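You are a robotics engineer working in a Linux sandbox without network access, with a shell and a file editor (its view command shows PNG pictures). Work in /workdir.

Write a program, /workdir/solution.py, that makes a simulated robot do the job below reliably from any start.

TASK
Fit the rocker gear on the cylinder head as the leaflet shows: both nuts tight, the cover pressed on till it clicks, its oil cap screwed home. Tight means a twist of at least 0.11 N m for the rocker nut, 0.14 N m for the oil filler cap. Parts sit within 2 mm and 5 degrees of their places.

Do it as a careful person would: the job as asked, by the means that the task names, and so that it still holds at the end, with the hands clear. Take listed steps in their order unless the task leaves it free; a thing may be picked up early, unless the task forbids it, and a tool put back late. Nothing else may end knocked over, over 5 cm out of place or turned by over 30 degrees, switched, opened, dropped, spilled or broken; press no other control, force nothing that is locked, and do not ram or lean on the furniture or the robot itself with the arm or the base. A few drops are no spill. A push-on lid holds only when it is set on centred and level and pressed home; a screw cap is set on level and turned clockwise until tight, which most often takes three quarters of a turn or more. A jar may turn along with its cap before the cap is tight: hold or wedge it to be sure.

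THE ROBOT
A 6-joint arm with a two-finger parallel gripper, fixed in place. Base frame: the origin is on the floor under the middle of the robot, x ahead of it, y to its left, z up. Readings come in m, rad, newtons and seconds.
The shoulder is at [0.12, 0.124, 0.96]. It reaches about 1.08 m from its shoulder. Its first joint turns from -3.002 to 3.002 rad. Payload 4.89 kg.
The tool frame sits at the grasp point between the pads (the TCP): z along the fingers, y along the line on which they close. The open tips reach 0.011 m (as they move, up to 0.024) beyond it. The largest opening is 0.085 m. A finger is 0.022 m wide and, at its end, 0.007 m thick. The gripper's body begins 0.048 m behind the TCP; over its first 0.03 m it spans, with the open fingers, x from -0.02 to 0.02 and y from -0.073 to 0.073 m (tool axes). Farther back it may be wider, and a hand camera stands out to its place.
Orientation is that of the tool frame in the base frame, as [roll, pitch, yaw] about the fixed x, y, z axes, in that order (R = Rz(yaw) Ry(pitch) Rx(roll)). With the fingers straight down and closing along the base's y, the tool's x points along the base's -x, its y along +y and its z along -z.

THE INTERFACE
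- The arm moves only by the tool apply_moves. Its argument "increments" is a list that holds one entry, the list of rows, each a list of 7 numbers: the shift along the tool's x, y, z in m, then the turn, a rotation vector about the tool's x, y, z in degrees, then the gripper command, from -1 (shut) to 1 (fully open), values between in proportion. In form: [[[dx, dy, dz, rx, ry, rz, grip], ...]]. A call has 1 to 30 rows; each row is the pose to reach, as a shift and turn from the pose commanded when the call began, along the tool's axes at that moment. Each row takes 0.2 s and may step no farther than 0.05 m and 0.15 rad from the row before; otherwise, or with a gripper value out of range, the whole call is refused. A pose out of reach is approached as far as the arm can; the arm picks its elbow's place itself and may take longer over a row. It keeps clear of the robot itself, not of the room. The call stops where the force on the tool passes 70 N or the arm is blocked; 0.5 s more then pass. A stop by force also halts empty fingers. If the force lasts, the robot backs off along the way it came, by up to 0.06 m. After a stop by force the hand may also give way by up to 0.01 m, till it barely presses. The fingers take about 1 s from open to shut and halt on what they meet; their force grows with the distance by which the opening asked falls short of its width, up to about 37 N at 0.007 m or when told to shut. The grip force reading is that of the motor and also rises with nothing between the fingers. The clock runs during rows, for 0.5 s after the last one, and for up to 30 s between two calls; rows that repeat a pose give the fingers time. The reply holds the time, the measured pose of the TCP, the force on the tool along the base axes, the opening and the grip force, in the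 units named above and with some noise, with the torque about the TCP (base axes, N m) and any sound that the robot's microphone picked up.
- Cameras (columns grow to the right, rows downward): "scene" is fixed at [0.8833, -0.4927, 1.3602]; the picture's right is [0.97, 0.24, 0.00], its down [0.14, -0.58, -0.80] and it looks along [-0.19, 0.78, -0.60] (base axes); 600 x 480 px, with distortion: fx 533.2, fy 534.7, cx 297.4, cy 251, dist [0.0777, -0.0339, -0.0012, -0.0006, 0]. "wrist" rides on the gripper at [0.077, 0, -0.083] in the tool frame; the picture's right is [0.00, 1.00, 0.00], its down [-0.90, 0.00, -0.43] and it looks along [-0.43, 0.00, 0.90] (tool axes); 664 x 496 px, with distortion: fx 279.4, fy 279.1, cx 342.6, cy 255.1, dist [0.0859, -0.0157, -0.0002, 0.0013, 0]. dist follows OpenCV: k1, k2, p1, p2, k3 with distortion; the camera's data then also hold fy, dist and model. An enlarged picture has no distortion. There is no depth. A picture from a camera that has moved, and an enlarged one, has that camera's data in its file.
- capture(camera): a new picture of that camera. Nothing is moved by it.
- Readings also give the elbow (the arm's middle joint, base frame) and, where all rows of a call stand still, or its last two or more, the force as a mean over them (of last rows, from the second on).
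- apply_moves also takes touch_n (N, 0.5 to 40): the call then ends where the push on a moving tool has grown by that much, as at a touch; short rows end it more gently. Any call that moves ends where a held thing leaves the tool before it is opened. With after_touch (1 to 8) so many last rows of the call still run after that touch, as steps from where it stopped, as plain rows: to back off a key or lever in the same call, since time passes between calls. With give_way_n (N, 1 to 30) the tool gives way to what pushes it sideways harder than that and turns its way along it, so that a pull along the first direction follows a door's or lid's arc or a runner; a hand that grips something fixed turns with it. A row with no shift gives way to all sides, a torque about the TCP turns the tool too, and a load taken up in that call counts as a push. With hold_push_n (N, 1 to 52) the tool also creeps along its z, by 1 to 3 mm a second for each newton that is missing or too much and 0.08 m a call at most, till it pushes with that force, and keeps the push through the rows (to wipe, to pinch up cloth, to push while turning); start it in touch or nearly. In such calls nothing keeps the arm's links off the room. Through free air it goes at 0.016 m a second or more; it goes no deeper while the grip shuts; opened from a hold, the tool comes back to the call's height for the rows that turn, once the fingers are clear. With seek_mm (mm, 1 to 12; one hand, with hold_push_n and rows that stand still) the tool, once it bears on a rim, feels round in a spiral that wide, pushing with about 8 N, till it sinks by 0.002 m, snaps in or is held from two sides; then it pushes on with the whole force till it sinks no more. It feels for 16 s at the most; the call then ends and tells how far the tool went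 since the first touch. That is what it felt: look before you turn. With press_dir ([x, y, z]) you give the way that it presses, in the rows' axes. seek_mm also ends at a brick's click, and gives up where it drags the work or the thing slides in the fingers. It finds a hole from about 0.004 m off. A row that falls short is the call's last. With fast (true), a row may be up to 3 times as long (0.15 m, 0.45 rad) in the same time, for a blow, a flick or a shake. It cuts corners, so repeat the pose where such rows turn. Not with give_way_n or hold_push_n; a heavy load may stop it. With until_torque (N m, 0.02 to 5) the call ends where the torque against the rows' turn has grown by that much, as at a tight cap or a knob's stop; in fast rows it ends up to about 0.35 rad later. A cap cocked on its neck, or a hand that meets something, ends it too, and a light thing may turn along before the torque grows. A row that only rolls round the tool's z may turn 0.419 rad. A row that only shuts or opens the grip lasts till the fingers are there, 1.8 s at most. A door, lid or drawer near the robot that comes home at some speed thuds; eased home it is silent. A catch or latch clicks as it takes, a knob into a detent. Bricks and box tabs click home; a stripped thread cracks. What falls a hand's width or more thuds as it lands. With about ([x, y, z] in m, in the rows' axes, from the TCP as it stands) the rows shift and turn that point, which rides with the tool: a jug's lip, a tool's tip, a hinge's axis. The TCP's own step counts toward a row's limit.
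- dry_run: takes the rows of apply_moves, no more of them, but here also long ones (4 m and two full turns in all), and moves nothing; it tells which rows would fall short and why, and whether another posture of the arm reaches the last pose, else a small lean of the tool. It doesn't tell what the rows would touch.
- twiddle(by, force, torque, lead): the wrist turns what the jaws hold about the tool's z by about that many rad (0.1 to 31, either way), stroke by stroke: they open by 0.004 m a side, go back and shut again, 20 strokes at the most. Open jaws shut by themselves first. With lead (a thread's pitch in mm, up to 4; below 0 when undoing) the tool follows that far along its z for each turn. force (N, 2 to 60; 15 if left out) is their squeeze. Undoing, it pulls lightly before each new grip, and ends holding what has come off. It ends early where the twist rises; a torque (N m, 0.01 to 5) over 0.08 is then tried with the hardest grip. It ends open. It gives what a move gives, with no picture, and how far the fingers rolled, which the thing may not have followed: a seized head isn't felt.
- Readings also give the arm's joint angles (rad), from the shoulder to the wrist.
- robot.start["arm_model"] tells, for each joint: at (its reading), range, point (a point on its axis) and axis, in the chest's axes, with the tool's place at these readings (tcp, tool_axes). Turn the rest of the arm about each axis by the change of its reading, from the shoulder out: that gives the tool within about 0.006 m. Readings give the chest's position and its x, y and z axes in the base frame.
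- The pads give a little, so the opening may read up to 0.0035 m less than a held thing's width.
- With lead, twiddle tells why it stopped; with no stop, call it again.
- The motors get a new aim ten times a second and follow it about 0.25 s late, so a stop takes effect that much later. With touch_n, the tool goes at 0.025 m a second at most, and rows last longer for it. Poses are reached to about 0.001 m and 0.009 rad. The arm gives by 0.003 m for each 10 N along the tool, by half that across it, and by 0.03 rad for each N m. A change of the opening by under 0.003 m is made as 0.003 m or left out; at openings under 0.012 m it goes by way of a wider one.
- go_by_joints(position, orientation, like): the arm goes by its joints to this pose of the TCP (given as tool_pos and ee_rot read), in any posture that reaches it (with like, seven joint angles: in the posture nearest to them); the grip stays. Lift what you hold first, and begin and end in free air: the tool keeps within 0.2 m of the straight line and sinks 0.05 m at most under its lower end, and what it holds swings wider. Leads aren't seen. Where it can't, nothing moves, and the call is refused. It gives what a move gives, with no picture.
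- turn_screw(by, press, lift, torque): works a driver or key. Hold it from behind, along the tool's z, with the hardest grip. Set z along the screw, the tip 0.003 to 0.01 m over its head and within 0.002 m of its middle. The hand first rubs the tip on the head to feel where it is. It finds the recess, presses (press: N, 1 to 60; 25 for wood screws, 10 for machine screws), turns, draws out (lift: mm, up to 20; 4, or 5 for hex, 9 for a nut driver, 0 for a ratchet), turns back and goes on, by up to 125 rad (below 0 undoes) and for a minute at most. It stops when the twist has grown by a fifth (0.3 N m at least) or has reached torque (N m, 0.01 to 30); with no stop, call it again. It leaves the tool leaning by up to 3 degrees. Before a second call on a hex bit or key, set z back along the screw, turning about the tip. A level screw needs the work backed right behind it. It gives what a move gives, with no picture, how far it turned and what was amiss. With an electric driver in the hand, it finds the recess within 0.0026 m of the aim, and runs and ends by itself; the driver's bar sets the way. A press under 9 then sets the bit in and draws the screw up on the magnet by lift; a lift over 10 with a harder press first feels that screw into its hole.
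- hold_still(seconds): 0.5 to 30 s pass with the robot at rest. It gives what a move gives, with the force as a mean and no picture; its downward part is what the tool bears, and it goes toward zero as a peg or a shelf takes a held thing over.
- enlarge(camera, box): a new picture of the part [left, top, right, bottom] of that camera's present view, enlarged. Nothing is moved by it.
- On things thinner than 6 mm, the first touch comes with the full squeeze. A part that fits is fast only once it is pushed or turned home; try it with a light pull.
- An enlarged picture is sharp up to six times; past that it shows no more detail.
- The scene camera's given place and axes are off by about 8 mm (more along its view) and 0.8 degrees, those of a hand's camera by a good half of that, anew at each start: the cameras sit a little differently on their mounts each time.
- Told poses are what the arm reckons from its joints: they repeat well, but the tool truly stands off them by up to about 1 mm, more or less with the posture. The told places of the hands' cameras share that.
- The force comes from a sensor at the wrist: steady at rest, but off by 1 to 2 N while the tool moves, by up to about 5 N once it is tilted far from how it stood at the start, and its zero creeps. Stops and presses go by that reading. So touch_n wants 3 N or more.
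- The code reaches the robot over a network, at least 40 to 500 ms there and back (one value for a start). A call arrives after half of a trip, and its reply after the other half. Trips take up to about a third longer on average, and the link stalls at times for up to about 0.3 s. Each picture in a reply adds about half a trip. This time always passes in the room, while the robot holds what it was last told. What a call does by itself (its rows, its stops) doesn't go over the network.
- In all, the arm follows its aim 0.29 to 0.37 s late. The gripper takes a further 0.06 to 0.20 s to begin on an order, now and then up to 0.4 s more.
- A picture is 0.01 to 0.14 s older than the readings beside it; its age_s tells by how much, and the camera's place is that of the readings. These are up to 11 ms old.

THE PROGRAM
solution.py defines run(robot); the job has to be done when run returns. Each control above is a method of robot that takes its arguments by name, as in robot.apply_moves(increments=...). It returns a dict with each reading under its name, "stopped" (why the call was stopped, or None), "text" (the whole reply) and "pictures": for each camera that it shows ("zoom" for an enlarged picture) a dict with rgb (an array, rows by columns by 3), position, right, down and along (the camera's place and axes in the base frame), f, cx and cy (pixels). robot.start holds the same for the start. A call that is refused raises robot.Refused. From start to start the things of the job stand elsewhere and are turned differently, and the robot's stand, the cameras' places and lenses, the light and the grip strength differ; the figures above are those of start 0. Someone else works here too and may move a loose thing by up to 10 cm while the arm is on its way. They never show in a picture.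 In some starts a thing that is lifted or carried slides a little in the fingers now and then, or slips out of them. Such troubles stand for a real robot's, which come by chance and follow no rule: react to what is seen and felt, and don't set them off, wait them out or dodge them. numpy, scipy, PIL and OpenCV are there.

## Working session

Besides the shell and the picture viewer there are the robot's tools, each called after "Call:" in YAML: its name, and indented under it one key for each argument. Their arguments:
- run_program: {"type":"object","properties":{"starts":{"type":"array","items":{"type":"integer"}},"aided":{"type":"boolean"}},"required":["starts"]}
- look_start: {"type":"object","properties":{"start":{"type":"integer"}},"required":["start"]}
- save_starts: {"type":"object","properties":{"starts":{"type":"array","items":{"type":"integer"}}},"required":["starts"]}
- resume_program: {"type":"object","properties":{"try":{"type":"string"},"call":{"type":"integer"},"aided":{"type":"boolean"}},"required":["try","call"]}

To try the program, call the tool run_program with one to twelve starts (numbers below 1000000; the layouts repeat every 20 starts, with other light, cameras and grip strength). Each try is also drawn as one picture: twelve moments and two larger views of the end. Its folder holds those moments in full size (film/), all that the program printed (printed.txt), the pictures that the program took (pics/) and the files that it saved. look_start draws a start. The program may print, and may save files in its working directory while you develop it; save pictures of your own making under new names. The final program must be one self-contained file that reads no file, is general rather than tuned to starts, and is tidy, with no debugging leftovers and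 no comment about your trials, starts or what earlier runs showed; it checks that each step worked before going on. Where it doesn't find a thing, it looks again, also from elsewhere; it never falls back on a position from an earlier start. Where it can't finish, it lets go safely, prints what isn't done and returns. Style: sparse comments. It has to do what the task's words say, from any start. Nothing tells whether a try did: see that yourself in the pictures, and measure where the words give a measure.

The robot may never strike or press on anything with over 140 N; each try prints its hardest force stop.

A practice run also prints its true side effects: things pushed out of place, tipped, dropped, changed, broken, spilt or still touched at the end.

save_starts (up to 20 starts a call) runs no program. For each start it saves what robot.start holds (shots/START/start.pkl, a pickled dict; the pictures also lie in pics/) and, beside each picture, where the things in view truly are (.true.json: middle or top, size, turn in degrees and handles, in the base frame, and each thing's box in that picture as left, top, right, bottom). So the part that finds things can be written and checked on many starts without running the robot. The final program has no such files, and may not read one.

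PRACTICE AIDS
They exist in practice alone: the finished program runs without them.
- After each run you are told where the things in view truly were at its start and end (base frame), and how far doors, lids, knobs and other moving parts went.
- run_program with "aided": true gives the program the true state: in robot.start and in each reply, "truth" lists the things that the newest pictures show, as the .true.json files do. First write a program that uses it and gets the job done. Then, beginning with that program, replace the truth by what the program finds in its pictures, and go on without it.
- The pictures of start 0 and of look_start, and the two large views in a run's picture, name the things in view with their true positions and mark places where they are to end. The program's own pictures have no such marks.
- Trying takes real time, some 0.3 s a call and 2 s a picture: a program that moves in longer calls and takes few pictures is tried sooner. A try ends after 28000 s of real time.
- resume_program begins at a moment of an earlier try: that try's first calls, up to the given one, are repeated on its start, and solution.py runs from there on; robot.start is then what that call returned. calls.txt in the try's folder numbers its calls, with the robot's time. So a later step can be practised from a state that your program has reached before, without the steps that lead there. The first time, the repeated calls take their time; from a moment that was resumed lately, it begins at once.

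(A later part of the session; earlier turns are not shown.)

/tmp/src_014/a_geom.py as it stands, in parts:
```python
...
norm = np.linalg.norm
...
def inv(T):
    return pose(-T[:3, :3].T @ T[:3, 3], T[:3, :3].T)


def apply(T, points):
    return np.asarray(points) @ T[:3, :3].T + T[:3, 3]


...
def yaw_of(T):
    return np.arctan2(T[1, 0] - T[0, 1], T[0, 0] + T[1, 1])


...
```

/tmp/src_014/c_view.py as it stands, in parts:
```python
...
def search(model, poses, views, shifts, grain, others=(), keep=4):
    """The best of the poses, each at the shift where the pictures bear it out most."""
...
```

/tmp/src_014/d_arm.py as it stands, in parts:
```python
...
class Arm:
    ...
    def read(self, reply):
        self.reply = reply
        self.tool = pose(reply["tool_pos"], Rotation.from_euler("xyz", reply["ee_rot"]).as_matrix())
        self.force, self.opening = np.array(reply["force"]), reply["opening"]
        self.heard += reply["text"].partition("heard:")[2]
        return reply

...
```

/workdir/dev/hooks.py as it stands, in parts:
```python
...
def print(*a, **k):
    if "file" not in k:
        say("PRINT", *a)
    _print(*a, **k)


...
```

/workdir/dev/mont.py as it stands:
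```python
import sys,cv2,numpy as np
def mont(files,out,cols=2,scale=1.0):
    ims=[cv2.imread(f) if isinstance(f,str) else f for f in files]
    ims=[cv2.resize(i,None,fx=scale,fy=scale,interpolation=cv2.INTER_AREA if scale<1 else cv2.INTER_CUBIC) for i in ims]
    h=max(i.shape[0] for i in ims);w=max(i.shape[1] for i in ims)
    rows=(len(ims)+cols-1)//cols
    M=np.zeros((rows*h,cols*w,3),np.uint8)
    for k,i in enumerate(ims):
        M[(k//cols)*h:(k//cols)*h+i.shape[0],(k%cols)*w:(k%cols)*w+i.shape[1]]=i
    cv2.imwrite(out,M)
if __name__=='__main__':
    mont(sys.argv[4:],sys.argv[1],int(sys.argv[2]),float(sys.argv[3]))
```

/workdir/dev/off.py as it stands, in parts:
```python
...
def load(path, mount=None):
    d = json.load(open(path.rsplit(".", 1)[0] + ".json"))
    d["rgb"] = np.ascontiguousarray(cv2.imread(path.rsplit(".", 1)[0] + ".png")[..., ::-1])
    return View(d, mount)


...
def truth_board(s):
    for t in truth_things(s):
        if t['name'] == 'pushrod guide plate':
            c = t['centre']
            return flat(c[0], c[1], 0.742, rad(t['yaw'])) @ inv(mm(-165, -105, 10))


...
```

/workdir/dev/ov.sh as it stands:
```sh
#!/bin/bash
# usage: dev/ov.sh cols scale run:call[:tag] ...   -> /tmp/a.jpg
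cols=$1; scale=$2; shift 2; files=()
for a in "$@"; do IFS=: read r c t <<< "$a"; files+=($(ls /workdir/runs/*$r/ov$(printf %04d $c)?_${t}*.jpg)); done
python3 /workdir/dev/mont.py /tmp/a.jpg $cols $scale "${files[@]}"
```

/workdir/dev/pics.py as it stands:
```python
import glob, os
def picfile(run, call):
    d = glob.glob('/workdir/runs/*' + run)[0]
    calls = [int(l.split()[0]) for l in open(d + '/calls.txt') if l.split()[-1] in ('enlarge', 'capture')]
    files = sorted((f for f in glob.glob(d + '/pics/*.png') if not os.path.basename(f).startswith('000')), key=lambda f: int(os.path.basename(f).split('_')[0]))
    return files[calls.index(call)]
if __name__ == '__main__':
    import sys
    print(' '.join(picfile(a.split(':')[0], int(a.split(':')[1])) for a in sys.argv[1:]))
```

```bash
cd /workdir; awk '/===== 9/,0' runs/014_start48/log.txt | cut -c1-260 | head -50; grep -n "PRINT" runs/014_start*/log.txt | cut -c1-150 | head -20
```

```text
[303 993s] ===== 9 gasket
[309 1007s] locate gasket True q 0.87/0.79 credits 0.84@0 0.43@0 pts 1056 at [-225.    43.9   11.7] yaw -0.4 tilt 0.0 true-est [-0.3  0.8 -0.8] yaw 0.0 tilt 0 cpu 2.5
[309 1007s] plan (0.00 -44.10 24.24 | 0.0 180.0 0.0) w 9.0 spare 8 lean 0/0 roll 1.16/0.86 stretch 0.685 cpu 4.0
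[314 1023s] close_in False off [0.52 0.68 0.19]
[316 1027s] picked o 8.80 g 45 in hand (0.61 44.10 24.53 | 0.0 180.0 0.0) shows ['cap 0.76/70', 'gasket 0.92/529']
[318 1034s] sight  GASKET q [0.94 0.94 0.94 0.42 0.41] n 364 moved(tool) [-0.59  0.14 -0.01 -0.05  0.07  0.19]  true-est [-0.   0.5 -0.2] yaw 0.0 tilt 0 cpu 0.3
[320 1036s] sight  GASKET q [0.90 0.90 0.60 0.90 0.55 0.76] n 364 moved(tool) [ 0.01 -0.01 -0.04 -0.01 -0.02 -0.  ] head [-0.08  0.24 -0.07  0.  ] true-est [-0.5  0.3 -0.8] yaw 0.0 tilt 0 cpu 0.4
[321 1036s]   . apply_moves {'touch_n': 6} F [ 0.5  0.1 -0.2] Mz 0.000 o 0.0 g 36 stopped in row 2: the held thing left the tool; the commanded pose is now the measured one
[321 1038s] PRINT the part left the fingers; trying again
[329 1059s] locate gasket True q 0.81/0.75 credits 0.79@6 pts 734 at [-0.7 12.3 68.1] yaw -0.0 tilt 6.4 true-est [ 0.6  0.6 -1.3] yaw 0.0 tilt 7 cpu 7.6
[329 1059s] plan: none; cpu 1.5
[329 1059s] plan: none; cpu 0.2
[329 1059s] plan: none; cpu 0.2
[329 1059s] plan: none; cpu 0.2
[329 1059s] plan: none; cpu 1.7
[329 1059s] plan: none; cpu 1.8
[329 1059s] plan: none; cpu 1.7
[329 1059s] plan: none; cpu 1.7
[329 1059s] plan: none; cpu 1.7
[329 1059s] plan: none; cpu 1.7
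[329 1059s] PRINT there is no way to grip the gasket; trying again
[336 1089s] locate gasket True q 0.85/0.79 credits 0.83@7 pts 819 at [-0.5 12.5 67.4] yaw -0.0 tilt 7.4 true-est [ 0.3  0.4 -0.6] yaw 0.0 tilt 7 cpu 4.5
[336 1089s] plan: none; cpu 1.5
[336 1089s] plan: none; cpu 0.1
[336 1089s] plan: none; cpu 0.1
[336 1089s] plan: none; cpu 0.1
[336 1089s] plan: none; cpu 1.5
[336 1089s] plan: none; cpu 1.5
[336 1089s] plan: none; cpu 1.5
[336 1089s] plan: none; cpu 1.3
[336 1089s] plan: none; cpu 1.5
[336 1089s] plan: none; cpu 1.5
[336 1089s] PRINT there is no way to grip the gasket; trying again
[343 1119s] locate gasket True q 0.81/0.67 credits 0.76@7 pts 809 at [-0.3 12.2 67.4] yaw -0.0 tilt 7.4 true-est [ 0.2  0.6 -0.6] yaw 0.0 tilt 7 cpu 6.6
[343 1119s] plan: none; cpu 1.6
[343 1119s] plan: none; cpu 0.2
[343 1119s] plan: none; cpu 0.2
[343 1119s] plan: none; cpu 0.2
[343 1119s] plan: none; cpu 1.6
[343 1119s] plan: none; cpu 1.6
[343 1119s] plan: none; cpu 1.7
[343 1119s] plan: none; cpu 1.6
[343 1119s] plan: none; cpu 1.8
[343 1119s] plan: none; cpu 1.7
[343 1119s] PRINT there is no way to grip the gasket; trying again
[350 1153s] locate gasket True q 0.82/0.75 credits 0.79@7 pts 811 at [-0.4 12.2 67.2] yaw -0.1 tilt 7.4 true-est [ 0.3  0.6 -0.4] yaw 0.0 tilt 7 cpu 6.2
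[350 1153s] plan: none; cpu 1.8
[350 1153s] plan: none; cpu 0.2
[350 1153s] plan: none; cpu 0.2
[350 1153s] plan: none; cpu 0.2
runs/014_start48/log.txt:17:[36 112s] PRINT the part left the fingers; trying again
runs/014_start48/log.txt:154:[321 1038s] PRINT the part left the fingers; trying again
runs/014_start48/log.txt:166:[329 1059s] PRINT there is no way to grip the gasket; trying again
runs/014_start48/log.txt:178:[336 1089s] PRINT there is no way to grip the gasket; trying again
runs/014_start48/log.txt:190:[343 1119s] PRINT there is no way to grip the gasket; trying again
runs/014_start48/log.txt:202:[350 1153s] PRINT there is no way to grip the gasket; trying again
runs/014_start48/log.txt:214:[357 1186s] PRINT there is no way to grip the gasket; trying again
runs/014_start48/log.txt:226:[364 1216s] PRINT there is no way to grip the gasket; trying again
runs/014_start48/log.txt:238:[371 1247s] PRINT there is no way to grip the gasket; trying again
runs/014_start48/log.txt:239:[371 1247s] PRINT Stopped: the gasket doesn't stay in its place. Not fitted: gasket, rocker cover, oil cap.
runs/014_start50/log.txt:53:[110 257s] PRINT the rocker arm has moved; trying again
runs/014_start54/log.txt:28:[62 160s] PRINT the fingers missed the pushrod; trying again
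```

```bash
cd /workdir; for s in 49 50 51 52 53 54 57; do echo "--- $s"; awk '/===== 9/,/===== 10/' runs/014_start$s/log.txt | grep -v "CHECKPOINT\|=====\|plan\|close_in" | cut -c1-230; done
```

```text
--- 49
[283 922s] locate gasket True q 0.87/0.85 credits 0.86@0 0.41@1 pts 1045 at [-225.4   45.2   11.4] yaw -44.9 tilt 0.0 true-est [-0.5  0.7 -0.8] yaw -45.0 tilt 0 cpu 1.4
[290 939s] picked o 8.80 g 36 in hand (-0.14 -44.10 24.14 | 0.0 180.0 0.0) shows ['cap 0.66/169', 'gasket 0.89/526']
[292 945s] sight  GASKET q [0.86 0.86 0.86 0.86 0.74] n 348 moved(tool) [ 0.21 -0.38 -0.05  0.09 -0.   -0.09]  true-est [-0.4  0.4 -0.2] yaw -48.0 tilt 0 cpu 0.3
[294 948s] sight  GASKET q [0.88 0.88 0.88 0.46 0.46 0.73] n 348 moved(tool) [-0.02 -0.01 -0.01 -0.05 -0.01  0.  ] head [-0.6  -0.25 -0.06 -0.01] true-est [ 0.2  1.  -0.7] yaw -48.0 tilt 0 cpu 0.4
[300 957s]   . apply_moves {'touch_n': 3} F [0.5 0.  1.2] Mz 0.000 o 8.8 g 37 stopped in row 11: TOUCH
[303 964s] SEATED gasket views 1 q 0.90/0.82 n 240 off [ 0.24  0.2  -0.46  0.01 -0.23  0.13] true-est [-0.2  1.1 -0.3] yaw -48.0 tilt 0
--- 50
[329 972s] locate gasket True q 0.84/0.79 credits 0.82@0 -0.15@9 pts 1065 at [-225.7   45.    11.4] yaw -45.0 tilt 0.0 true-est [-0.2 -0.6 -0.7] yaw -45.0 tilt 0 cpu 2.5
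[336 989s] picked o 8.70 g 36 in hand (0.17 44.10 24.32 | 0.0 180.0 0.0) shows ['gasket 0.88/533']
[338 996s] sight  GASKET q [0.89 0.89 0.89 0.89 0.89] n 373 moved(tool) [ 0.17 -0.16  0.14 -0.02  0.04 -0.06]  true-est [ 0.1  0.3 -0.3] yaw -50.0 tilt 1 cpu 0.3
[340 998s] sight  GASKET q [0.91 0.91 0.91 0.91 0.91 0.75] n 370 moved(tool) [-0.01  0.01  0.    0.02  0.04 -0.03] head [-0.33  0.36  0.05 -0.02] true-est [-0.2  0.2  0.2] yaw -50.0 tilt 1 cpu 0.5
[346 1006s]   . apply_moves {'touch_n': 3} F [0.5 0.  0.3] Mz 0.010 o 8.7 g 36 stopped in row 11: TOUCH
[349 1012s] SEATED gasket views 1 q 0.83/0.77 n 301 off [-0.24 -0.04 -0.1  -0.02 -0.21  0.04] true-est [-0.5  0.5 -0.5] yaw -50.0 tilt 0
--- 51
[275 991s] locate gasket True q 0.90/0.88 credits 0.89@0 0.07@6 pts 1028 at [-225.6   44.6   11.5] yaw -45.1 tilt 0.0 true-est [ 0.3 -0.6 -0. ] yaw -45.0 tilt 0 cpu 2.3
[282 1014s] picked o 8.80 g 35 in hand (-0.25 44.10 23.68 | 0.0 180.0 0.0) shows ['gasket 0.91/496']
[284 1021s] sight  GASKET q [0.89 0.89 0.62 0.45 0.42] n 361 moved(tool) [ 0.03  0.06 -0.01 -0.24  0.22  0.01]  true-est [-0.1  0.3  0.5] yaw -45.0 tilt 0 cpu 0.3
[286 1024s] sight  GASKET q [0.93 0.93 0.64 0.93 0.53 0.77] n 361 moved(tool) [-0.03  0.02 -0.01  0.07  0.08 -0.04] head [-0.05  0.33  0.02  0.  ] true-est [-0.2  0.2  0.1] yaw -45.0 tilt 0 cpu 0.4
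[292 1034s]   . apply_moves {'touch_n': 3} F [ 0.4 -2.3  1.1] Mz -0.030 o 8.8 g 34 stopped in row 9: TOUCH
[295 1041s] SEATED gasket views 1 q 0.82/0.74 n 286 off [-0.02 -0.43 -0.21 -0.36  0.24 -0.07] true-est [-0.5 -0.   0.3] yaw -45.0 tilt 0
--- 52
[277 1006s] locate gasket True q 0.76/0.65 credits 0.72@0 0.12@0 pts 987 at [-225.3   45.2   11.1] yaw -44.8 tilt 0.0 true-est [0.7 0.1 0.3] yaw -45.0 tilt 0 cpu 2.6
[284 1028s] picked o 8.90 g 35 in hand (0.02 44.10 24.20 | 0.0 180.0 0.0) shows ['gasket 0.91/486']
[286 1036s] sight  GASKET q [0.85 0.87 0.87 0.87 0.87] n 349 moved(tool) [ 0.71  0.09 -0.22 -0.41 -0.18 -0.2 ]  true-est [0.4 0.2 1.5] yaw 29.0 tilt 0 cpu 0.3
[288 1039s] sight  GASKET q [0.89 0.89 0.89 0.89 0.57 0.62] n 349 moved(tool) [ 0.01 -0.01 -0.04  0.06  0.03 -0.03] head [-0.18 -0.25 -0.1  -0.02] true-est [0.5 0.4 0.8] yaw 29.0 tilt 0 cpu 0.3
[294 1050s]   . apply_moves {'touch_n': 3} F [ 0.2 -0.7  1.5] Mz 0.010 o 8.9 g 36 stopped in row 11: TOUCH
[297 1057s] SEATED gasket views 1 q 0.76/0.59 n 292 off [ 0.05 -0.71  0.1   0.32 -0.45 -0.18] true-est [0.5 0.9 0. ] yaw 29.0 tilt 0
--- 53
[306 938s] locate gasket True q 0.83/0.80 credits 0.82@0 0.16@0 pts 1023 at [-225.4   45.2   11. ] yaw -89.8 tilt 0.0 true-est [ 0.3 -0.2 -0.2] yaw -90.0 tilt 0 cpu 3.0
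[313 956s] picked o 8.70 g 34 in hand (0.30 -44.10 24.52 | 0.0 180.0 0.0) shows ['gasket 0.89/502']
[315 963s] sight  GASKET q [0.86 0.86 0.86 0.86 0.51] n 345 moved(tool) [ 0.05 -0.1  -0.26  0.25 -0.06 -0.1 ]  true-est [ 0.4  0.1 -0.2] yaw 0.0 tilt 0 cpu 0.2
[317 965s] sight  GASKET q [0.89 0.89 0.89 0.89 0.89 0.75] n 345 moved(tool) [ 0.    0.04 -0.03 -0.04  0.02  0.01] head [ 0.24  0.01  0.01 -0.01] true-est [0.1 0.2 0.4] yaw 0.0 tilt 0 cpu 0.4
[323 973s]   . apply_moves {'touch_n': 3} F [-0.1 -0.4  0.6] Mz 0.000 o 8.7 g 34 stopped in row 10: TOUCH
[326 979s] SEATED gasket views 1 q 0.81/0.78 n 302 off [ 0.47 -0.25  0.24  0.37 -0.17  0.19] true-est [ 0.7  0.  -0.6] yaw 1.0 tilt 0
--- 54
[293 930s] locate gasket True q 0.87/0.79 credits 0.84@0 0.45@0 pts 1061 at [-225.2   44.9   11.7] yaw 0.1 tilt 0.0 true-est [ 0.4 -0.1  0.1] yaw 0.0 tilt 0 cpu 2.7
[300 948s] picked o 8.90 g 30 in hand (0.56 44.10 24.05 | 0.0 180.0 0.0) shows ['gasket 0.93/531']
[302 955s] sight  GASKET q [0.95 0.94 0.95 0.94 0.54] n 350 moved(tool) [-0.27 -0.02 -0.18 -0.05 -0.08 -0.03]  true-est [ 0.7  0.7 -0. ] yaw 4.0 tilt 0 cpu 0.3
[304 957s] sight  GASKET q [0.96 0.96 0.96 0.96 0.48 0.78] n 350 moved(tool) [-0.01 -0.01 -0.02  0.06  0.07  0.  ] head [-0.3   0.13  0.03  0.  ] true-est [ 0.  -0.2 -0.1] yaw 4.0 tilt 0 cpu 0.5
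[310 966s]   . apply_moves {'touch_n': 3} F [ 0.4  0.7 -0.6] Mz 0.000 o 8.9 g 30 stopped in row 11: TOUCH
[313 972s] SEATED gasket views 1 q 0.77/0.66 n 290 off [ 0.05 -0.01 -0.25 -0.63 -0.07 -0.24] true-est [ 0.5 -0.   0.1] yaw 4.0 tilt 0
--- 57
[327 1071s] locate gasket True q 0.86/0.77 credits 0.83@0 0.46@0 pts 1027 at [-225.4   45.    11.6] yaw -89.7 tilt 0.0 true-est [ 0.6  0.3 -0.4] yaw -90.0 tilt 0 cpu 2.2
[334 1088s] picked o 8.80 g 37 in hand (-0.04 -44.10 24.22 | 0.0 180.0 0.0) shows ['gasket 0.94/533']
[336 1095s] sight  GASKET q [0.93 0.93 0.93 0.93 0.57] n 370 moved(tool) [-0.01 -0.26 -0.4   0.39 -0.21 -0.19]  true-est [-0.1  0.1 -0.6] yaw -84.0 tilt 1 cpu 0.3
[338 1098s] sight  GASKET q [0.93 0.93 0.93 0.93 0.93 0.70] n 369 moved(tool) [ 0.02 -0.01 -0.06 -0.06  0.03 -0.  ] head [-0.19  0.02 -0.05 -0.  ] true-est [ 0.6  0.1 -0.6] yaw -84.0 tilt 0 cpu 0.4
[344 1106s]   . apply_moves {'touch_n': 3} F [ 1.  -0.7  1.1] Mz -0.030 o 8.8 g 37 stopped in row 11: TOUCH
[347 1113s] SEATED gasket views 1 q 0.83/0.66 n 254 off [ 0.1   0.09 -0.19 -0.16  0.07  0.24] true-est [ 0.6  0.  -0.3] yaw -84.0 tilt 0
```

```bash
cd /workdir; dev/ov.sh 2 1.0 014_start48:329 014_start48:336 && echo ok; sed -n 1,32p runs/014_start48/log.txt | cut -c1-220; sed -n 20,40p runs/014_start54/log.txt | cut -c1-220
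```

```text
ok
[7 11s] board (424.36 656.27 733.02 | -0.0 -0.0 0.0) 0.48 0.38 0.46
[7 11s] head (426.35 672.27 733.02 | 0.0 0.0 0.0)
[23 54s] calibrated True (-0.37 1.35 3.06 | -0.5 0.1 -0.2) head (430.43 669.47 732.26 | 0.1 -0.0 -0.3) q 0.73 0.83 0.76 0.90 0.85 0.89 0.83 0.85 cpu 3.1
[23 54s] board (430.10 651.68 732.19 | 0.0 -0.0 -0.3) 0.63 0.63 0.62
[23 54s] recognise rocker cover 1.58 1.35 0.82 0.59 (181.15 91.69 -0.09 | 0.2 1.0 19.0) true-est [-0.4  2.1 -0.2] yaw -162.0 tilt 0 cpu 4.3
[23 54s] recognise oil cap 1.78 1.13 1.02 0.83 0.71 0.65 (-366.37 -84.45 -2.35 | 0.7 -35.7 0.4) true-est [ 0.6 -0.4  1.4] yaw -88.0 tilt 34 cpu 1.0
[23 54s] recognise rocker arm 1.58 1.53 0.85 0.82 0.63 (243.84 -163.35 -0.26 | -0.9 -0.1 103.7) true-est [ 1.  -0.2 -0.3] yaw 103.0 tilt 0 cpu 4.2
[23 54s] recognise rocker arm 1.53 0.85 0.83 0.82 (314.67 -88.34 -0.17 | -3.2 -1.2 -82.4) true-est [ 0.5  0.5 -0.4] yaw -81.0 tilt 0 cpu 2.7
[23 54s] recognise rocker nut 1.66 1.60 0.76 0.74 0.67 0.64 (325.21 1.20 -0.37 | -1.1 -0.8 44.1) true-est [-0.1  1.1 -0.5] yaw -135.0 tilt 0 cpu 12.2
[23 54s] recognise rocker nut 1.60 0.76 0.74 0.67 0.64 0.60 (9.72 -163.53 -0.09 | -3.0 0.2 -1.5) true-est [ 0.9  0.9 -0.6] yaw -58.0 tilt 0 cpu 11.2
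[23 54s] CHECKPOINT 0 MB 298
[23 54s] ===== 0 guide plate
[29 96s] locate guide plate True q 0.87/0.81 credits 0.85@0 0.85@0 pts 1089 at [-164.4 -105.4   19.7] yaw -0.3 tilt 0.0 true-est [-0.2  0.4 -0.8] yaw 0.0 tilt 0 cpu 1.1
[29 96s] plan (0.00 11.33 31.86 | 122.0 -122.0 10.7) w 3.8 spare 8 lean 10/10 roll -0.53/-0.62 stretch 0.647 cpu 1.0
[34 108s] close_in False off [-0.09  0.31  0.13]
[36 110s]   . apply_moves {} F [-0.4  0.3 -0.1] Mz 0.000 o 0.0 g 32 stopped in row 5: the held thing left the tool; the commanded pose is now the measured one
[36 112s] PRINT the part left the fingers; trying again
[44 129s] locate guide plate True q 0.84/0.80 credits 0.82@0 0.82@0 pts 1110 at [-164.5 -105.6   19.9] yaw -0.6 tilt 0.0 true-est [-0.1  0.6 -1. ] yaw 0.0 tilt 0 cpu 2.4
[44 129s] plan (0.00 11.33 31.86 | 122.0 -122.0 10.7) w 3.8 spare 8 lean 10/10 roll -0.52/-0.62 stretch 0.646 cpu 0.8
[49 142s] close_in False off [-0.08 -0.09 -0.35]
[51 146s] picked o 4.00 g 41 in hand (5.59 -0.00 32.98 | -122.0 122.0 -10.7) shows ['gasket 0.84/540', 'pushrod 0.36/15', 'pushrod 0.34/11', 'nut 0.82/74', 'plate 0.90/463', 'gasket 0.82/393', 'pushrod 0.74/71', 'pushrod
[53 152s] sight  PLATE q [0.90 0.90 0.90 0.90 0.89] n 428 moved(tool) [-0.02  0.16  0.26 -0.06 -0.12  0.16]  true-est [ 0.   0.4 -0.3] yaw -1.0 tilt 0 cpu 0.4
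[55 154s] sight  PLATE q [0.89 0.89 0.89 0.89 0.89 0.86] n 427 moved(tool) [-0.03  0.    0.05 -0.04 -0.07 -0.02] head [-0.04  0.09  0.03 -0.  ] true-est [-0.6  0.1 -0.2] yaw 0.0 tilt 0 cpu 0.4
[59 161s] close_in False off [ 0.24 -0.13  0.44]
[60 164s] lower to 45.0 -> 44.94 False xy off [ 0.16 -0.3 ]
[61 170s] lower to -3.0 -> -0.09 False xy off [0.26 0.04]
[64 174s] SEATED guide plate views 1 q 0.83/0.81 n 420 off [ 0.36 -0.07  0.09 -0.03  0.2   0.01] true-est [ 0.2  0.6 -0.9] yaw 0.0 tilt 0
[64 174s] CHECKPOINT 1 MB 298
[64 174s] ===== 1 pushrod
[70 188s] locate pushrod True q 0.89/0.86 credits 0.87@1 0.63@0 pts 216 at [-243.7 -106.1   40.2] yaw 2.1 tilt 1.2 true-est [-0.8  0.8 -0.3] yaw 0.0 tilt 0 cpu 1.4
[70 188s] plan (0.00 0.00 92.22 | 90.0 -155.9 -0.0) w 7.0 spare 8 lean 1/0 roll 0.03/-0.63 stretch 0.565 cpu 0.4
[75 200s] close_in False off [ 0.35 -0.71 -0.27]
[45 126s] lower to 45.0 -> 44.94 False xy off [ 0.08 -0.1 ]
[46 132s] lower to -3.0 -> 0.02 False xy off [ 0.46 -0.06]
[49 136s] SEATED guide plate views 1 q 0.87/0.86 n 441 off [ 0.09  0.49  0.01  0.15  0.06 -0.04] true-est [ 0.  -0.4 -0.2] yaw 4.0 tilt 0
[49 136s] CHECKPOINT 1 MB 300
[49 136s] ===== 1 pushrod
[55 147s] locate pushrod True q 0.61/0.52 credits 0.49@6 0.12@0 pts 227 at [-246.5 -111.2   50.9] yaw 3.8 tilt 6.1 true-est [  1.9   5.9 -10.2] yaw 0.0 tilt 0 cpu 2.1
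[55 147s] plan (0.00 0.00 92.22 | 127.3 -127.3 -0.0) w 7.0 spare 8 lean 6/0 roll -0.10/-0.64 stretch 0.568 cpu 0.4
[60 156s] close_in False off [0.45 0.02 0.26]
[62 160s] PRINT the fingers missed the pushrod; trying again
[69 175s] locate pushrod True q 0.90/0.91 credits 0.90@0 0.90@0 pts 378 at [-244.7 -105.3   40.4] yaw -8.8 tilt 0.0 true-est [0.1 0.  0.3] yaw 0.0 tilt 0 cpu 2.0
[69 175s] plan (0.00 0.00 92.22 | 109.6 -142.8 -0.0) w 7.0 spare 8 lean 0/0 roll 0.07/-0.64 stretch 0.613 cpu 0.4
[74 185s] close_in False off [-0.08  0.24 -0.01]
[76 189s] picked o 6.70 g 29 in hand (0.15 0.00 92.21 | 109.6 -142.8 -0.0) shows ['gasket 0.85/399', 'pushrod 0.93/28', 'cap 0.72/147', 'pushrod 0.79/207', 'gasket 0.86/395', 'pushrod 0.93/34', 'cap 0.74/147', 'pushrod 0
[78 195s] sight  ROD q [0.99 0.98 0.91 0.84 0.81] n 154 moved(tool) [ 0.07 -0.09  0.07  0.04 -0.23 -0.01]  true-est [-0.5 -0.1  0.6] yaw 28.0 tilt 0 cpu 0.2
[80 199s] sight  ROD q [0.93 0.75 0.87 0.86 0.94 0.75] n 153 moved(tool) [ 0.04 -0.02  0.04  0.05  0.01 -0.01] head [ 0.03 -0.05 -0.02  0.01] true-est [ 0.5 -0.5  0.2] yaw 27.0 tilt 0 cpu 0.3
[84 205s] close_in False off [ 0.63 -0.82 -0.24]
[85 207s] lower to 50.0 -> 50.57 False xy off [ 0.43 -0.84]
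[86 214s] lower to -3.0 -> -0.14 False xy off [ 0.5  -0.46]
[91 225s] SEATED pushrod views 2 q 0.87/0.87 n 192 off [ 0.23 -0.13 -0.65  0.16  0.05 -0.  ] true-est [ 0.5 -0.1  0.9] yaw 27.0 tilt 0
[91 225s] CHECKPOINT 2 MB 300
[91 225s] ===== 2 pushrod
```

View /tmp/a.jpg

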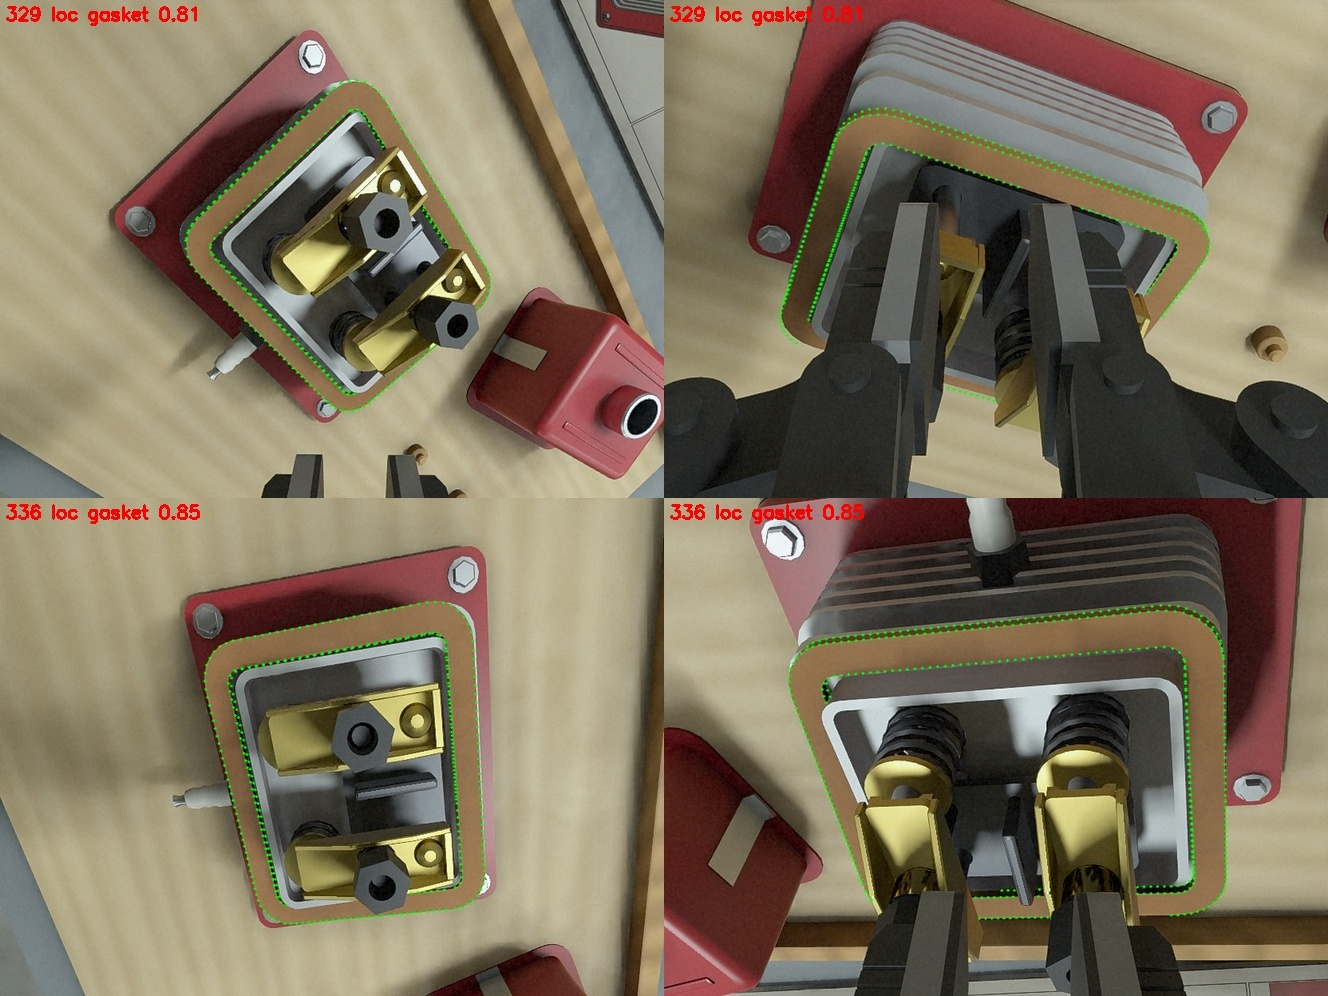

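```bash
cd /workdir; dev/ov.sh 2 0.8 014_start54:55 014_start54:69 && echo ok; cat > dev/stats.py <<'E'
import re,sys,collections
import numpy as np
loc=collections.defaultdict(list); seat=collections.defaultdict(list); ev=collections.Counter()
for f in sys.argv[1:]:
    for l in open(f):
        m=re.search(r'locate (.*?) (True|False) q (\S+)/(\S+) credits (\S+)@',l)
        if m:
            e=re.search(r'true-est \[(.*?)\]',l)
            loc[m[1]].append((float(m[5]), np.linalg.norm([float(x) for x in e[1].split()]) if e else np.nan))
        m=re.search(r'(NOT SEATED|SEATED) (.*?) views (\d) q (\S+)/\S+ n \d+ off \[(.*?)\]',l)
        if m:
            o=np.array([float(x) for x in m[5].split()])
            seat[m[2]].append((float(m[4]),int(m[3]),np.linalg.norm(o[:2]),o[2],np.linalg.norm(o[3:]),m[1]=='SEATED'))
for k,v in loc.items():
    v=np.array(v); print('locate %-13s n %d credit'%(k,len(v)),np.sort(v[:,0])[:5],'med %.2f'%np.median(v[:,0]),'err worst',np.sort(v[:,1])[::-1][:3].round(1))
for k,v in seat.items():
    v=np.array(v,float); print('seated %-13s n %d not %d q'%(k,len(v),(v[:,5]==0).sum()),np.sort(v[:,0])[:3],'views>1:',(v[:,1]>1).sum(),'xy',np.sort(v[:,2])[::-1][:2].round(2),'z %.1f..%.1f'%(v[:,3].min(),v[:,3].max()),'ang',np.sort(v[:,4])[::-1][:3].round(1))
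E
python3 dev/stats.py runs/014_start*/log.txt; grep -h "tight at\|catch_thread" runs/014_start*/log.txt | awk '{print $3,$4,$5,$6}' | tr '\n' ';' | cut -c1-1500; echo; grep -h "SLID" runs/014_start*/log.txt | cut -c1-200
```

```text
ok
locate guide plate   n 9 credit [0.72 0.75 0.77 0.79 0.82] med 0.82 err worst [1.6 1.2 0.9]
locate pushrod       n 17 credit [0.49 0.55 0.67 0.83 0.84] med 0.86 err worst [11.9  2.2  2.1]
locate rocker arm    n 17 credit [0.67 0.71 0.72 0.73 0.73] med 0.75 err worst [2.  1.8 1. ]
locate pivot ball    n 16 credit [0.73 0.76 0.77 0.79 0.81] med 0.84 err worst [1.7 1.1 1. ]
locate rocker nut    n 27 credit [-0.11  0.07  0.15  0.26  0.32] med 0.85 err worst [270.3 258.6 198.9]
locate gasket        n 15 credit [0.72 0.75 0.76 0.78 0.79] med 0.82 err worst [1.6 1.2 1.2]
locate rocker cover  n 8 credit [0.63 0.72 0.72 0.74 0.76] med 0.75 err worst [1.6 1.3 1.1]
locate oil cap       n 8 credit [0.5  0.52 0.52 0.53 0.54] med 0.54 err worst [1.5 0.8 0.7]
seated guide plate   n 8 not 0 q [0.75 0.76 0.81] views>1: 0 xy [0.53 0.5 ] z -0.3..0.2 ang [0.5 0.5 0.5]
seated pushrod       n 16 not 0 q [0.73 0.73 0.8 ] views>1: 1 xy [0.47 0.45] z -0.7..1.4 ang [0.9 0.7 0.6]
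seated rocker arm    n 16 not 0 q [0.67 0.71 0.74] views>1: 2 xy [0.82 0.79] z -0.4..1.0 ang [2.3 2.3 1.9]
seated pivot ball    n 16 not 0 q [0.67 0.68 0.68] views>1: 3 xy [0.66 0.53] z -0.3..1.3 ang [2.3 2.1 2. ]
seated rocker nut    n 16 not 0 q [0.84 0.86 0.86] views>1: 0 xy [0.57 0.48] z -0.3..0.7 ang [0.4 0.4 0.3]
seated gasket        n 7 not 0 q [0.76 0.77 0.81] views>1: 0 xy [0.71 0.53] z -0.5..0.2 ang [0.7 0.6 0.4]
seated rocker cover  n 7 not 0 q [0.73 0.73 0.8 ] views>1: 0 xy [0.52 0.43] z -0.1..0.6 ang [0.3 0.3 0.3]
seated oil cap       n 7 not 0 q [0.63 0.63 0.64] views>1: 0 xy [0.37 0.35] z -1.5..-0.5 ang [2.4 2.1 1.8]
catch_thread True height 7.12;tight at height 2.56;catch_thread True height 6.82;tight at height 0.49;catch_thread True height 6.85;tight at height 1.29;catch_thread True height 6.95;tight at height 1.49;catch_thread True height 4.61;tight at height 0.40;catch_thread True height 7.02;tight at height -0.04;catch_thread True height 7.19;tight at height 0.93;catch_thread True height 4.20;tight at height -0.44;catch_thread True height 6.99;tight at height -0.14;catch_thread True height 7.04;tight at height 0.90;catch_thread True height 4.72;tight at height 0.95;catch_thread True height 8.15;tight at height 0.60;catch_thread True height 7.07;tight at height -0.23;catch_thread True height 4.36;tight at height 0.02;catch_thread True height 7.29;tight at height 3.70;catch_thread True height 7.11;tight at height 1.25;catch_thread True height 4.34;tight at height 0.47;catch_thread True height 7.21;tight at height 0.71;catch_thread True height 7.30;tight at height 0.86;catch_thread True height 3.50;tight at height 1.01;catch_thread True height 7.53;tight at height -0.71;catch_thread True height 6.42;tight at height 0.87;catch_thread True height 4.43;tight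 at height 0.74;

[171 407s] sight SLID BALL q [0.86 0.95 0.94 0.85 0.95 0.73] n 121 moved(tool) [-2.45 -0.12  2.59 -0.01 -2.73  0.  ] head [-0.15  0.21  0.    0.01] true-est [-2.   1.8  2.5] yaw -49.0 tilt 0 cpu 0.2
[178 417s] sight SLID BALL q [0.54 0.94 0.94 0.94 0.92 0.73] n 123 moved(tool) [-0.1   0.01 -1.07 -0.09 -4.9  -0.06] head [-0.09 -0.11  0.    0.  ] true-est [-1.2  1.5  1.3] yaw -43.0 tilt 3 cpu 0.2
[38 131s] sight SLID PLATE q [0.21 0.88 0.88 0.88 0.88] n 337 moved(tool) [ 2.37 -0.08  3.98  0.01  8.35 -0.23]  true-est [-0.   0.4  0.6] yaw -150.0 tilt 8 cpu 0.3
[347 1179s] sight SLID CAP q [0.56 0.64 0.64 0.55 0.63] n 298 moved(tool) [-0.42  0.    0.49  0.13  2.94  0.21]  true-est [-0.1  0.3  1.2] yaw 141.0 tilt 2 cpu 0.3
```

View /tmp/a.jpg

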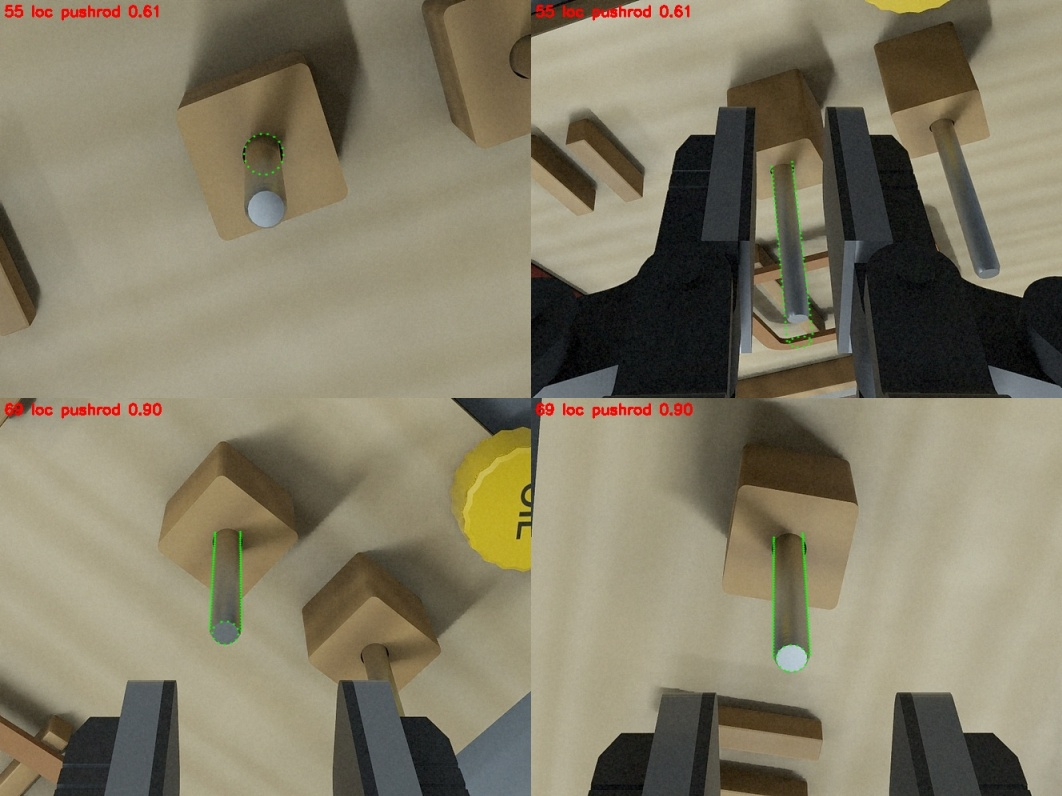

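```bash
cd /workdir; grep -n "locate rocker nut\|NOT SHOWN\|SEEK\|recognise rocker nut" runs/014_start*/log.txt | grep -v "True q 0.[789]" | cut -c6-250; grep -h "twiddle" runs/014_start5[03]/log.txt | cut -c1-420 | head -12
```

```text
014_start48/log.txt:9:[23 54s] recognise rocker nut 1.66 1.60 0.76 0.74 0.67 0.64 (325.21 1.20 -0.37 | -1.1 -0.8 44.1) true-est [-0.1  1.1 -0.5] yaw -135.0 tilt 0 cpu 12.2
014_start48/log.txt:10:[23 54s] recognise rocker nut 1.60 0.76 0.74 0.67 0.64 0.60 (9.72 -163.53 -0.09 | -3.0 0.2 -1.5) true-est [ 0.9  0.9 -0.6] yaw -58.0 tilt 0 cpu 11.2
014_start49/log.txt:9:[23 54s] recognise rocker nut 1.56 1.46 1.09 0.87 0.58 (-4.16 66.98 -0.11 | 2.9 0.9 77.6) true-est [-0.2  1.4 -0.7] yaw 93.0 tilt 0 cpu 14.5
014_start49/log.txt:10:[23 54s] recognise rocker nut 1.46 1.09 0.87 0.58 (37.82 -168.04 -0.08 | -1.3 -1.4 61.4) true-est [-0.1  1.4 -0.8] yaw 73.0 tilt 0 cpu 13.8
014_start50/log.txt:9:[23 49s] recognise rocker nut 1.67 1.63 1.62 1.54 1.54 1.49 (185.99 85.92 0.03 | 1.2 0.1 80.0) true-est [ 0.1  0.2 -0.6] yaw 93.0 tilt 0 cpu 8.9
014_start50/log.txt:10:[23 49s] recognise rocker nut 1.62 1.54 1.54 1.49 0.96 0.75 (101.57 119.49 0.06 | 0.4 -2.2 92.3) true-est [-0.8  0.6 -0.7] yaw -134.0 tilt 0 cpu 7.2
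014_start50/log.txt:52:[110 257s] NOT SHOWN arm 0.07/724 true-est [69.8 52.3  0.2] yaw 90.0 tilt 0
014_start50/log.txt:57:[121 279s] SEEK rocker arm True
014_start51/log.txt:9:[23 62s] recognise rocker nut 1.69 1.65 0.62 0.62 0.59 0.56 (38.67 -138.20 -0.06 | -1.5 0.4 79.1) true-est [ 0.3 -0.5  0.1] yaw -26.0 tilt 0 cpu 10.0
014_start51/log.txt:10:[23 62s] recognise rocker nut 1.65 0.62 0.62 0.59 0.56 0.56 (250.19 -130.09 -0.03 | 0.8 -0.3 91.7) true-est [ 0.5 -1.   0.2] yaw 45.0 tilt 0 cpu 8.4
014_start52/log.txt:9:[23 61s] recognise rocker nut 1.66 1.65 1.57 1.54 0.82 (136.85 -50.99 -0.06 | -0.2 -0.1 42.7) true-est [ 0.5  0.1 -0.1] yaw 53.0 tilt 0 cpu 11.5
014_start52/log.txt:10:[23 61s] recognise rocker nut 1.65 1.57 0.82 (148.69 43.45 -0.08 | 0.8 -1.0 58.6) true-est [ 1.6  0.8 -0. ] yaw -107.0 tilt 0 cpu 11.0
014_start53/log.txt:9:[23 49s] recognise rocker nut 1.65 1.63 1.56 1.40 0.68 0.63 (130.11 81.63 -0.08 | -1.2 -1.7 110.7) true-est [ 0.8  0.1 -0.5] yaw -38.0 tilt 0 cpu 8.9
014_start53/log.txt:10:[23 49s] recognise rocker nut 1.63 1.40 0.68 0.63 0.58 0.56 (310.76 37.52 0.03 | 4.2 1.1 106.3) true-est [ 0.  -0.4 -0.5] yaw -47.0 tilt 0 cpu 9.8
014_start53/log.txt:85:[185 414s] NOT SHOWN cover 0.18/467 true-est [ 22.  -21.1   0.7] yaw 175.0 tilt 0
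014_start53/log.txt:89:[193 432s] SEEK rocker cover True
014_start54/log.txt:9:[23 53s] recognise rocker nut 1.73 1.73 1.71 1.63 0.77 0.67 (105.56 48.50 -0.15 | 0.6 -0.4 44.1) true-est [ 0.7 -0.3  0.3] yaw -76.0 tilt 0 cpu 10.1
014_start54/log.txt:10:[23 53s] recognise rocker nut 1.71 1.63 0.77 0.67 0.55 (239.62 -12.66 -0.17 | 0.3 -0.3 47.4) true-est [ 0.7 -0.   0.2] yaw 106.0 tilt 0 cpu 9.5
014_start57/log.txt:9:[23 56s] recognise rocker nut 1.64 1.62 0.77 0.63 0.61 0.61 (216.84 58.33 -0.17 | -0.3 -1.0 110.8) true-est [-0.7  0.4  0. ] yaw -159.0 tilt 0 cpu 12.9
014_start57/log.txt:10:[23 56s] recognise rocker nut 0.77 0.63 0.61 0.61 0.52 0.50 (68.69 -159.42 8.01 | 77.4 -62.5 -78.5) true-est [ 217.3 -156.6    1.1] yaw -159.0 tilt 0 cpu 13.0
014_start57/log.txt:49:[103 258s] NOT SHOWN nut 0.19/102 true-est [ 217.3 -156.6    1.1] yaw -159.0 tilt 0
014_start57/log.txt:50:[107 269s] locate rocker nut False q 0.29/0.24 credits -0.11@87 -0.15@96 -0.19@21 pts 406 at [  58.1 -161.3   -0.7] yaw -6.0 tilt 86.8 true-est [ 219.3 -157.7   10. ] yaw -159.0 tilt 0 cpu 5.6
014_start57/log.txt:51:[109 276s] recognise rocker nut 0.83 0.82 (174.65 -169.35 7.99 | 81.1 0.6 -1.0) true-est [   3.4 -201.1  -13.1] yaw -29.0 tilt 90 cpu 5.8
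014_start57/log.txt:52:[113 292s] locate rocker nut False q 0.32/0.16 credits 0.26@98 0.20@82 pts 649 at [ 177.  -179.8    3.1] yaw 59.7 tilt 98.1 true-est [   4.4 -198.7   -6.8] yaw -29.0 tilt 90 cpu 4.6
014_start57/log.txt:53:[117 305s] locate rocker nut False q 0.36/0.25 credits 0.32@97 pts 613 at [ 282.8 -184.6   16.6] yaw 20.7 tilt 96.9 true-est [  8.9 -93.  -20.3] yaw -29.0 tilt 90 cpu 3.6
014_start57/log.txt:54:[119 311s] recognise rocker nut 0.71 0.67 (97.62 -48.63 19.01 | 111.3 137.3 -5.0) true-est [ 107.2 -118.4   -0.2] yaw -159.0 tilt 0 cpu 3.1
014_start57/log.txt:55:[123 326s] locate rocker nut False q 0.54/0.33 credits 0.07@90 -0.32@0 -0.76@180 pts 34 at [111.4 -64.3  -1.6] yaw 43.7 tilt 89.9 true-est [ 122.1 -104.7   10.9] yaw -159.0 tilt 0 cpu 7.1
014_start57/log.txt:56:[127 342s] locate rocker nut False q 0.29/0.12 credits 0.15@172 0.13@10 -0.07@92 pts 614 at [  75.3 -158.5   26.6] yaw 114.0 tilt 171.7 true-est [ 216.4 -140.5  -17.3] yaw -159.0 tilt 0 cpu 7.1
014_start57/log.txt:57:[129 349s] recognise rocker nut 1.01 0.64 0.59 (367.55 -168.62 8.04 | 76.8 48.3 47.2) true-est [ -2.8   0.2 -12.1] yaw -29.0 tilt 90 cpu 7.0
014_start57/log.txt:59:[133 367s] SEEK rocker nut True
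[268 569s]   . twiddle {'by': 31.0, 'force': 20, 'torque': 0.18, 'lead': 1.25} F [ 0.8 -0.3  0.2] Mz 0.010 o 25.2 g 0 fingers rolled: 17.453 | strokes: 7
[269 631s]   . twiddle {'by': 31.0, 'force': 20, 'torque': 0.18, 'lead': 1.25} F [ 0.3 -0.4 -0.4] Mz 0.020 o 25.2 g 0 fingers rolled: 15.708 | strokes: 6
[270 690s]   . twiddle {'by': 18.410044117778316, 'force': 20, 'torque': 0.18, 'lead': 1.25} F [ 0.3 -0.2 -0.2] Mz 0.030 o 25.2 g 0 fingers rolled: 1.431 | strokes: 3 | stopped: the twist at the wrist rose to the torque asked for
[319 812s]   . twiddle {'by': 31.0, 'force': 20, 'torque': 0.18, 'lead': 1.25} F [ 0.6 -0.3 -0.4] Mz 0.030 o 25.2 g 0 fingers rolled: 17.628 | strokes: 7
[320 874s]   . twiddle {'by': 31.0, 'force': 20, 'torque': 0.18, 'lead': 1.25} F [0.4 0.  0. ] Mz 0.030 o 25.2 g 0 fingers rolled: 15.708 | strokes: 6
[321 936s]   . twiddle {'by': 23.282679874867576, 'force': 20, 'torque': 0.18, 'lead': 1.25} F [ 0.7 -0.7 -0.4] Mz 0.020 o 25.2 g 0 fingers rolled: 1.431 | strokes: 3 | stopped: the twist at the wrist rose to the torque asked for
[413 1137s]   . twiddle {'by': 15.076749723688165, 'force': 20, 'torque': 0.22, 'lead': 3} F [ 0.4  0.3 -0.2] Mz 0.020 o 56.8 g 0 fingers rolled: 9.058 | strokes: 6 | stopped: the twist at the wrist rose to the torque asked for
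[245 530s]   . twiddle {'by': 31.0, 'force': 20, 'torque': 0.18, 'lead': 1.25} F [ 0.1 -0.6 -0.3] Mz 0.010 o 25.3 g 0 fingers rolled: 17.628 | strokes: 7
[246 594s]   . twiddle {'by': 31.0, 'force': 20, 'torque': 0.18, 'lead': 1.25} F [ 0.2 -0.4 -0.3] Mz 0.020 o 25.3 g 0 fingers rolled: 15.708 | strokes: 6
[247 655s]   . twiddle {'by': 31.0, 'force': 20, 'torque': 0.18, 'lead': 1.25} F [-0.1 -0.7  0. ] Mz 0.000 o 25.3 g 0 fingers rolled: 1.396 | strokes: 3 | stopped: the twist at the wrist rose to the torque asked for
[296 778s]   . twiddle {'by': 31.0, 'force': 20, 'torque': 0.18, 'lead': 1.25} F [ 0.2 -0.3  0.1] Mz -0.020 o 25.3 g 0 fingers rolled: 17.628 | strokes: 7
[297 841s]   . twiddle {'by': 31.0, 'force': 20, 'torque': 0.18, 'lead': 1.25} F [ 0.1 -0.3  0.3] Mz -0.010 o 25.3 g 0 fingers rolled: 15.708 | strokes: 6
```

```bash
cd /workdir; grep -n "blocked" runs/013_start44/log.txt | head -3 | cut -c1-250; n=$(grep -n "blocked" runs/013_start44/log.txt | head -1 | cut -d: -f1); sed -n "$((n-3)),$((n-1))p" runs/013_start44/log.txt | cut -c1-230; sed -n 58p runs/014_start57/log.txt | cut -c1-220; grep -h "locate oil cap" runs/014_start5[01]/log.txt | cut -c1-100; grep "locate pivot ball True" runs/013_start4*/log.txt | grep "tilt \(9[0-9]\|8[0-9]\|1[78][0-9]\) cpu" | awk 'NR%6==1' | cut -c10-215 | head -8
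```

```text
141:[158 452s]   . apply_moves {} F [-0.2  0.9 -1.2] Mz -0.040 o 14.9 g 0 hardest press of base, trunk or arm so far: 110 N | stops so far: 1 | stopped in row 22: the arm was blocked; the commanded pose is now the measured one
142:[158 460s] PRINT the arm was stopped: stopped in row 22: the arm was blocked; the commanded pose is now the measured one; trying again
143:[159 460s]   . apply_moves {} F [-0.6  0.6 -1.3] Mz -0.040 o 14.9 g 0 hardest press of base, trunk or arm so far: 110 N | stops so far: 2 | stopped in row 3: the arm was blocked (upper arm on something outside); the commanded pose is now the meas
[149 430s] recognise pushrod 1.30 0.51 (-38.92 -205.31 -8.50 | 69.4 69.1 69.1) true-est [-50.2 234.2  48. ] yaw -66.0 tilt 0 cpu 1.5
[153 442s] locate pushrod False q 0.64/0.17 credits 0.38@90 0.34@90 pts 507 at [   7.  -208.2  -11.2] yaw 5.4 tilt 90.0 true-est [-52.5 240.3  50.7] yaw -66.0 tilt 0 cpu 1.1
[157 452s] locate pushrod False q 0.59/0.16 credits 0.42@90 -0.39@90 pts 202 at [297.  52.   2.] yaw 31.7 tilt 90.0 true-est [-441.6  261.6   37.5] yaw -66.0 tilt 0 cpu 5.5
[133 367s] locate rocker nut True q 0.84/0.80 credits 0.82@90 0.82@90 -0.72@116 pts 681 at [ 376.3 -176.2   -3.6] yaw -29.0 tilt 90.0 true-est [0.3 0.5 0. ] yaw -29.0 tilt 90 cpu 4.2
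[391 1090s] locate oil cap True q 0.59/0.51 credits 0.55@2 0.55@2 pts 623 at [  13.  -168.9    8.2] 
[337 1137s] locate oil cap True q 0.57/0.51 credits 0.54@24 0.51@25 pts 609 at [-134.3 -184.1    2.9
start44/log.txt:[742 1815s] locate pivot ball True q 0.47/0.37 credits 0.43@70 0.38@101 0.34@170 pts 345 at [103.8 -15.3   8.5] yaw -7.1 tilt 70.0 true-est [ 2.6  0.5 -2. ] yaw -8.0 tilt 90 cpu 2.9
```

```bash
cd /workdir; sed -n 155,159p runs/013_start44/calls.txt | cut -c1-200; sed -n 143p runs/013_start44/log.txt | cut -c180-420; python3 - <<'E'
import json,glob
exec(open('dev/off.py').read())
for c in (153,155,157,161,163):
    try:
        f=picfile('013_start44',c); d=json.load(open(f[:-4]+'.json')); b=truth_board(44)
        print(c, f.split('/')[-1], np.array(d['position']), apply(inv(b),d['position']), np.array(d['along']))
    except Exception as e: print(c,'-')
print(truth_board(44)[:3,3], np.degrees(yaw_of(truth_board(44))))
E
ls runs/013_start44/pics | head -4; python3 dev/mont.py /tmp/a.jpg 3 0.62 $(ls runs/014_start50/ov0391?_loc.jpg) $(ls runs/014_start57/ov0133?_loc.jpg | head -1) $(ls runs/013_start44/ov0742?_loc.jpg) runs/013_start44/pics/000_scene.png && echo ok
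```

```text
155 448.0 s enlarge
156 452.4 s apply_moves
157 452.5 s enlarge
158 460.3 s apply_moves
159 461.4 s apply_moves
upper arm on something outside); the commanded pose is now the measured one
153 185_zoom.png [0.45 0.04 0.92] [-0.08 -0.26  0.19] [ 0.58 -0.31 -0.75]
155 187_zoom.png [0.85 0.   0.93] [ 0.22 -0.    0.2 ] [ 0.42 -0.07 -0.9 ]
157 189_zoom.png [0.75 0.   0.84] [ 0.15 -0.07  0.11] [ 0.87 -0.08 -0.49]
161 -
163 -
[0.7  0.16 0.73] -45.0
000_scene.json
000_scene.png
000_wrist.json
000_wrist.png
ok
```

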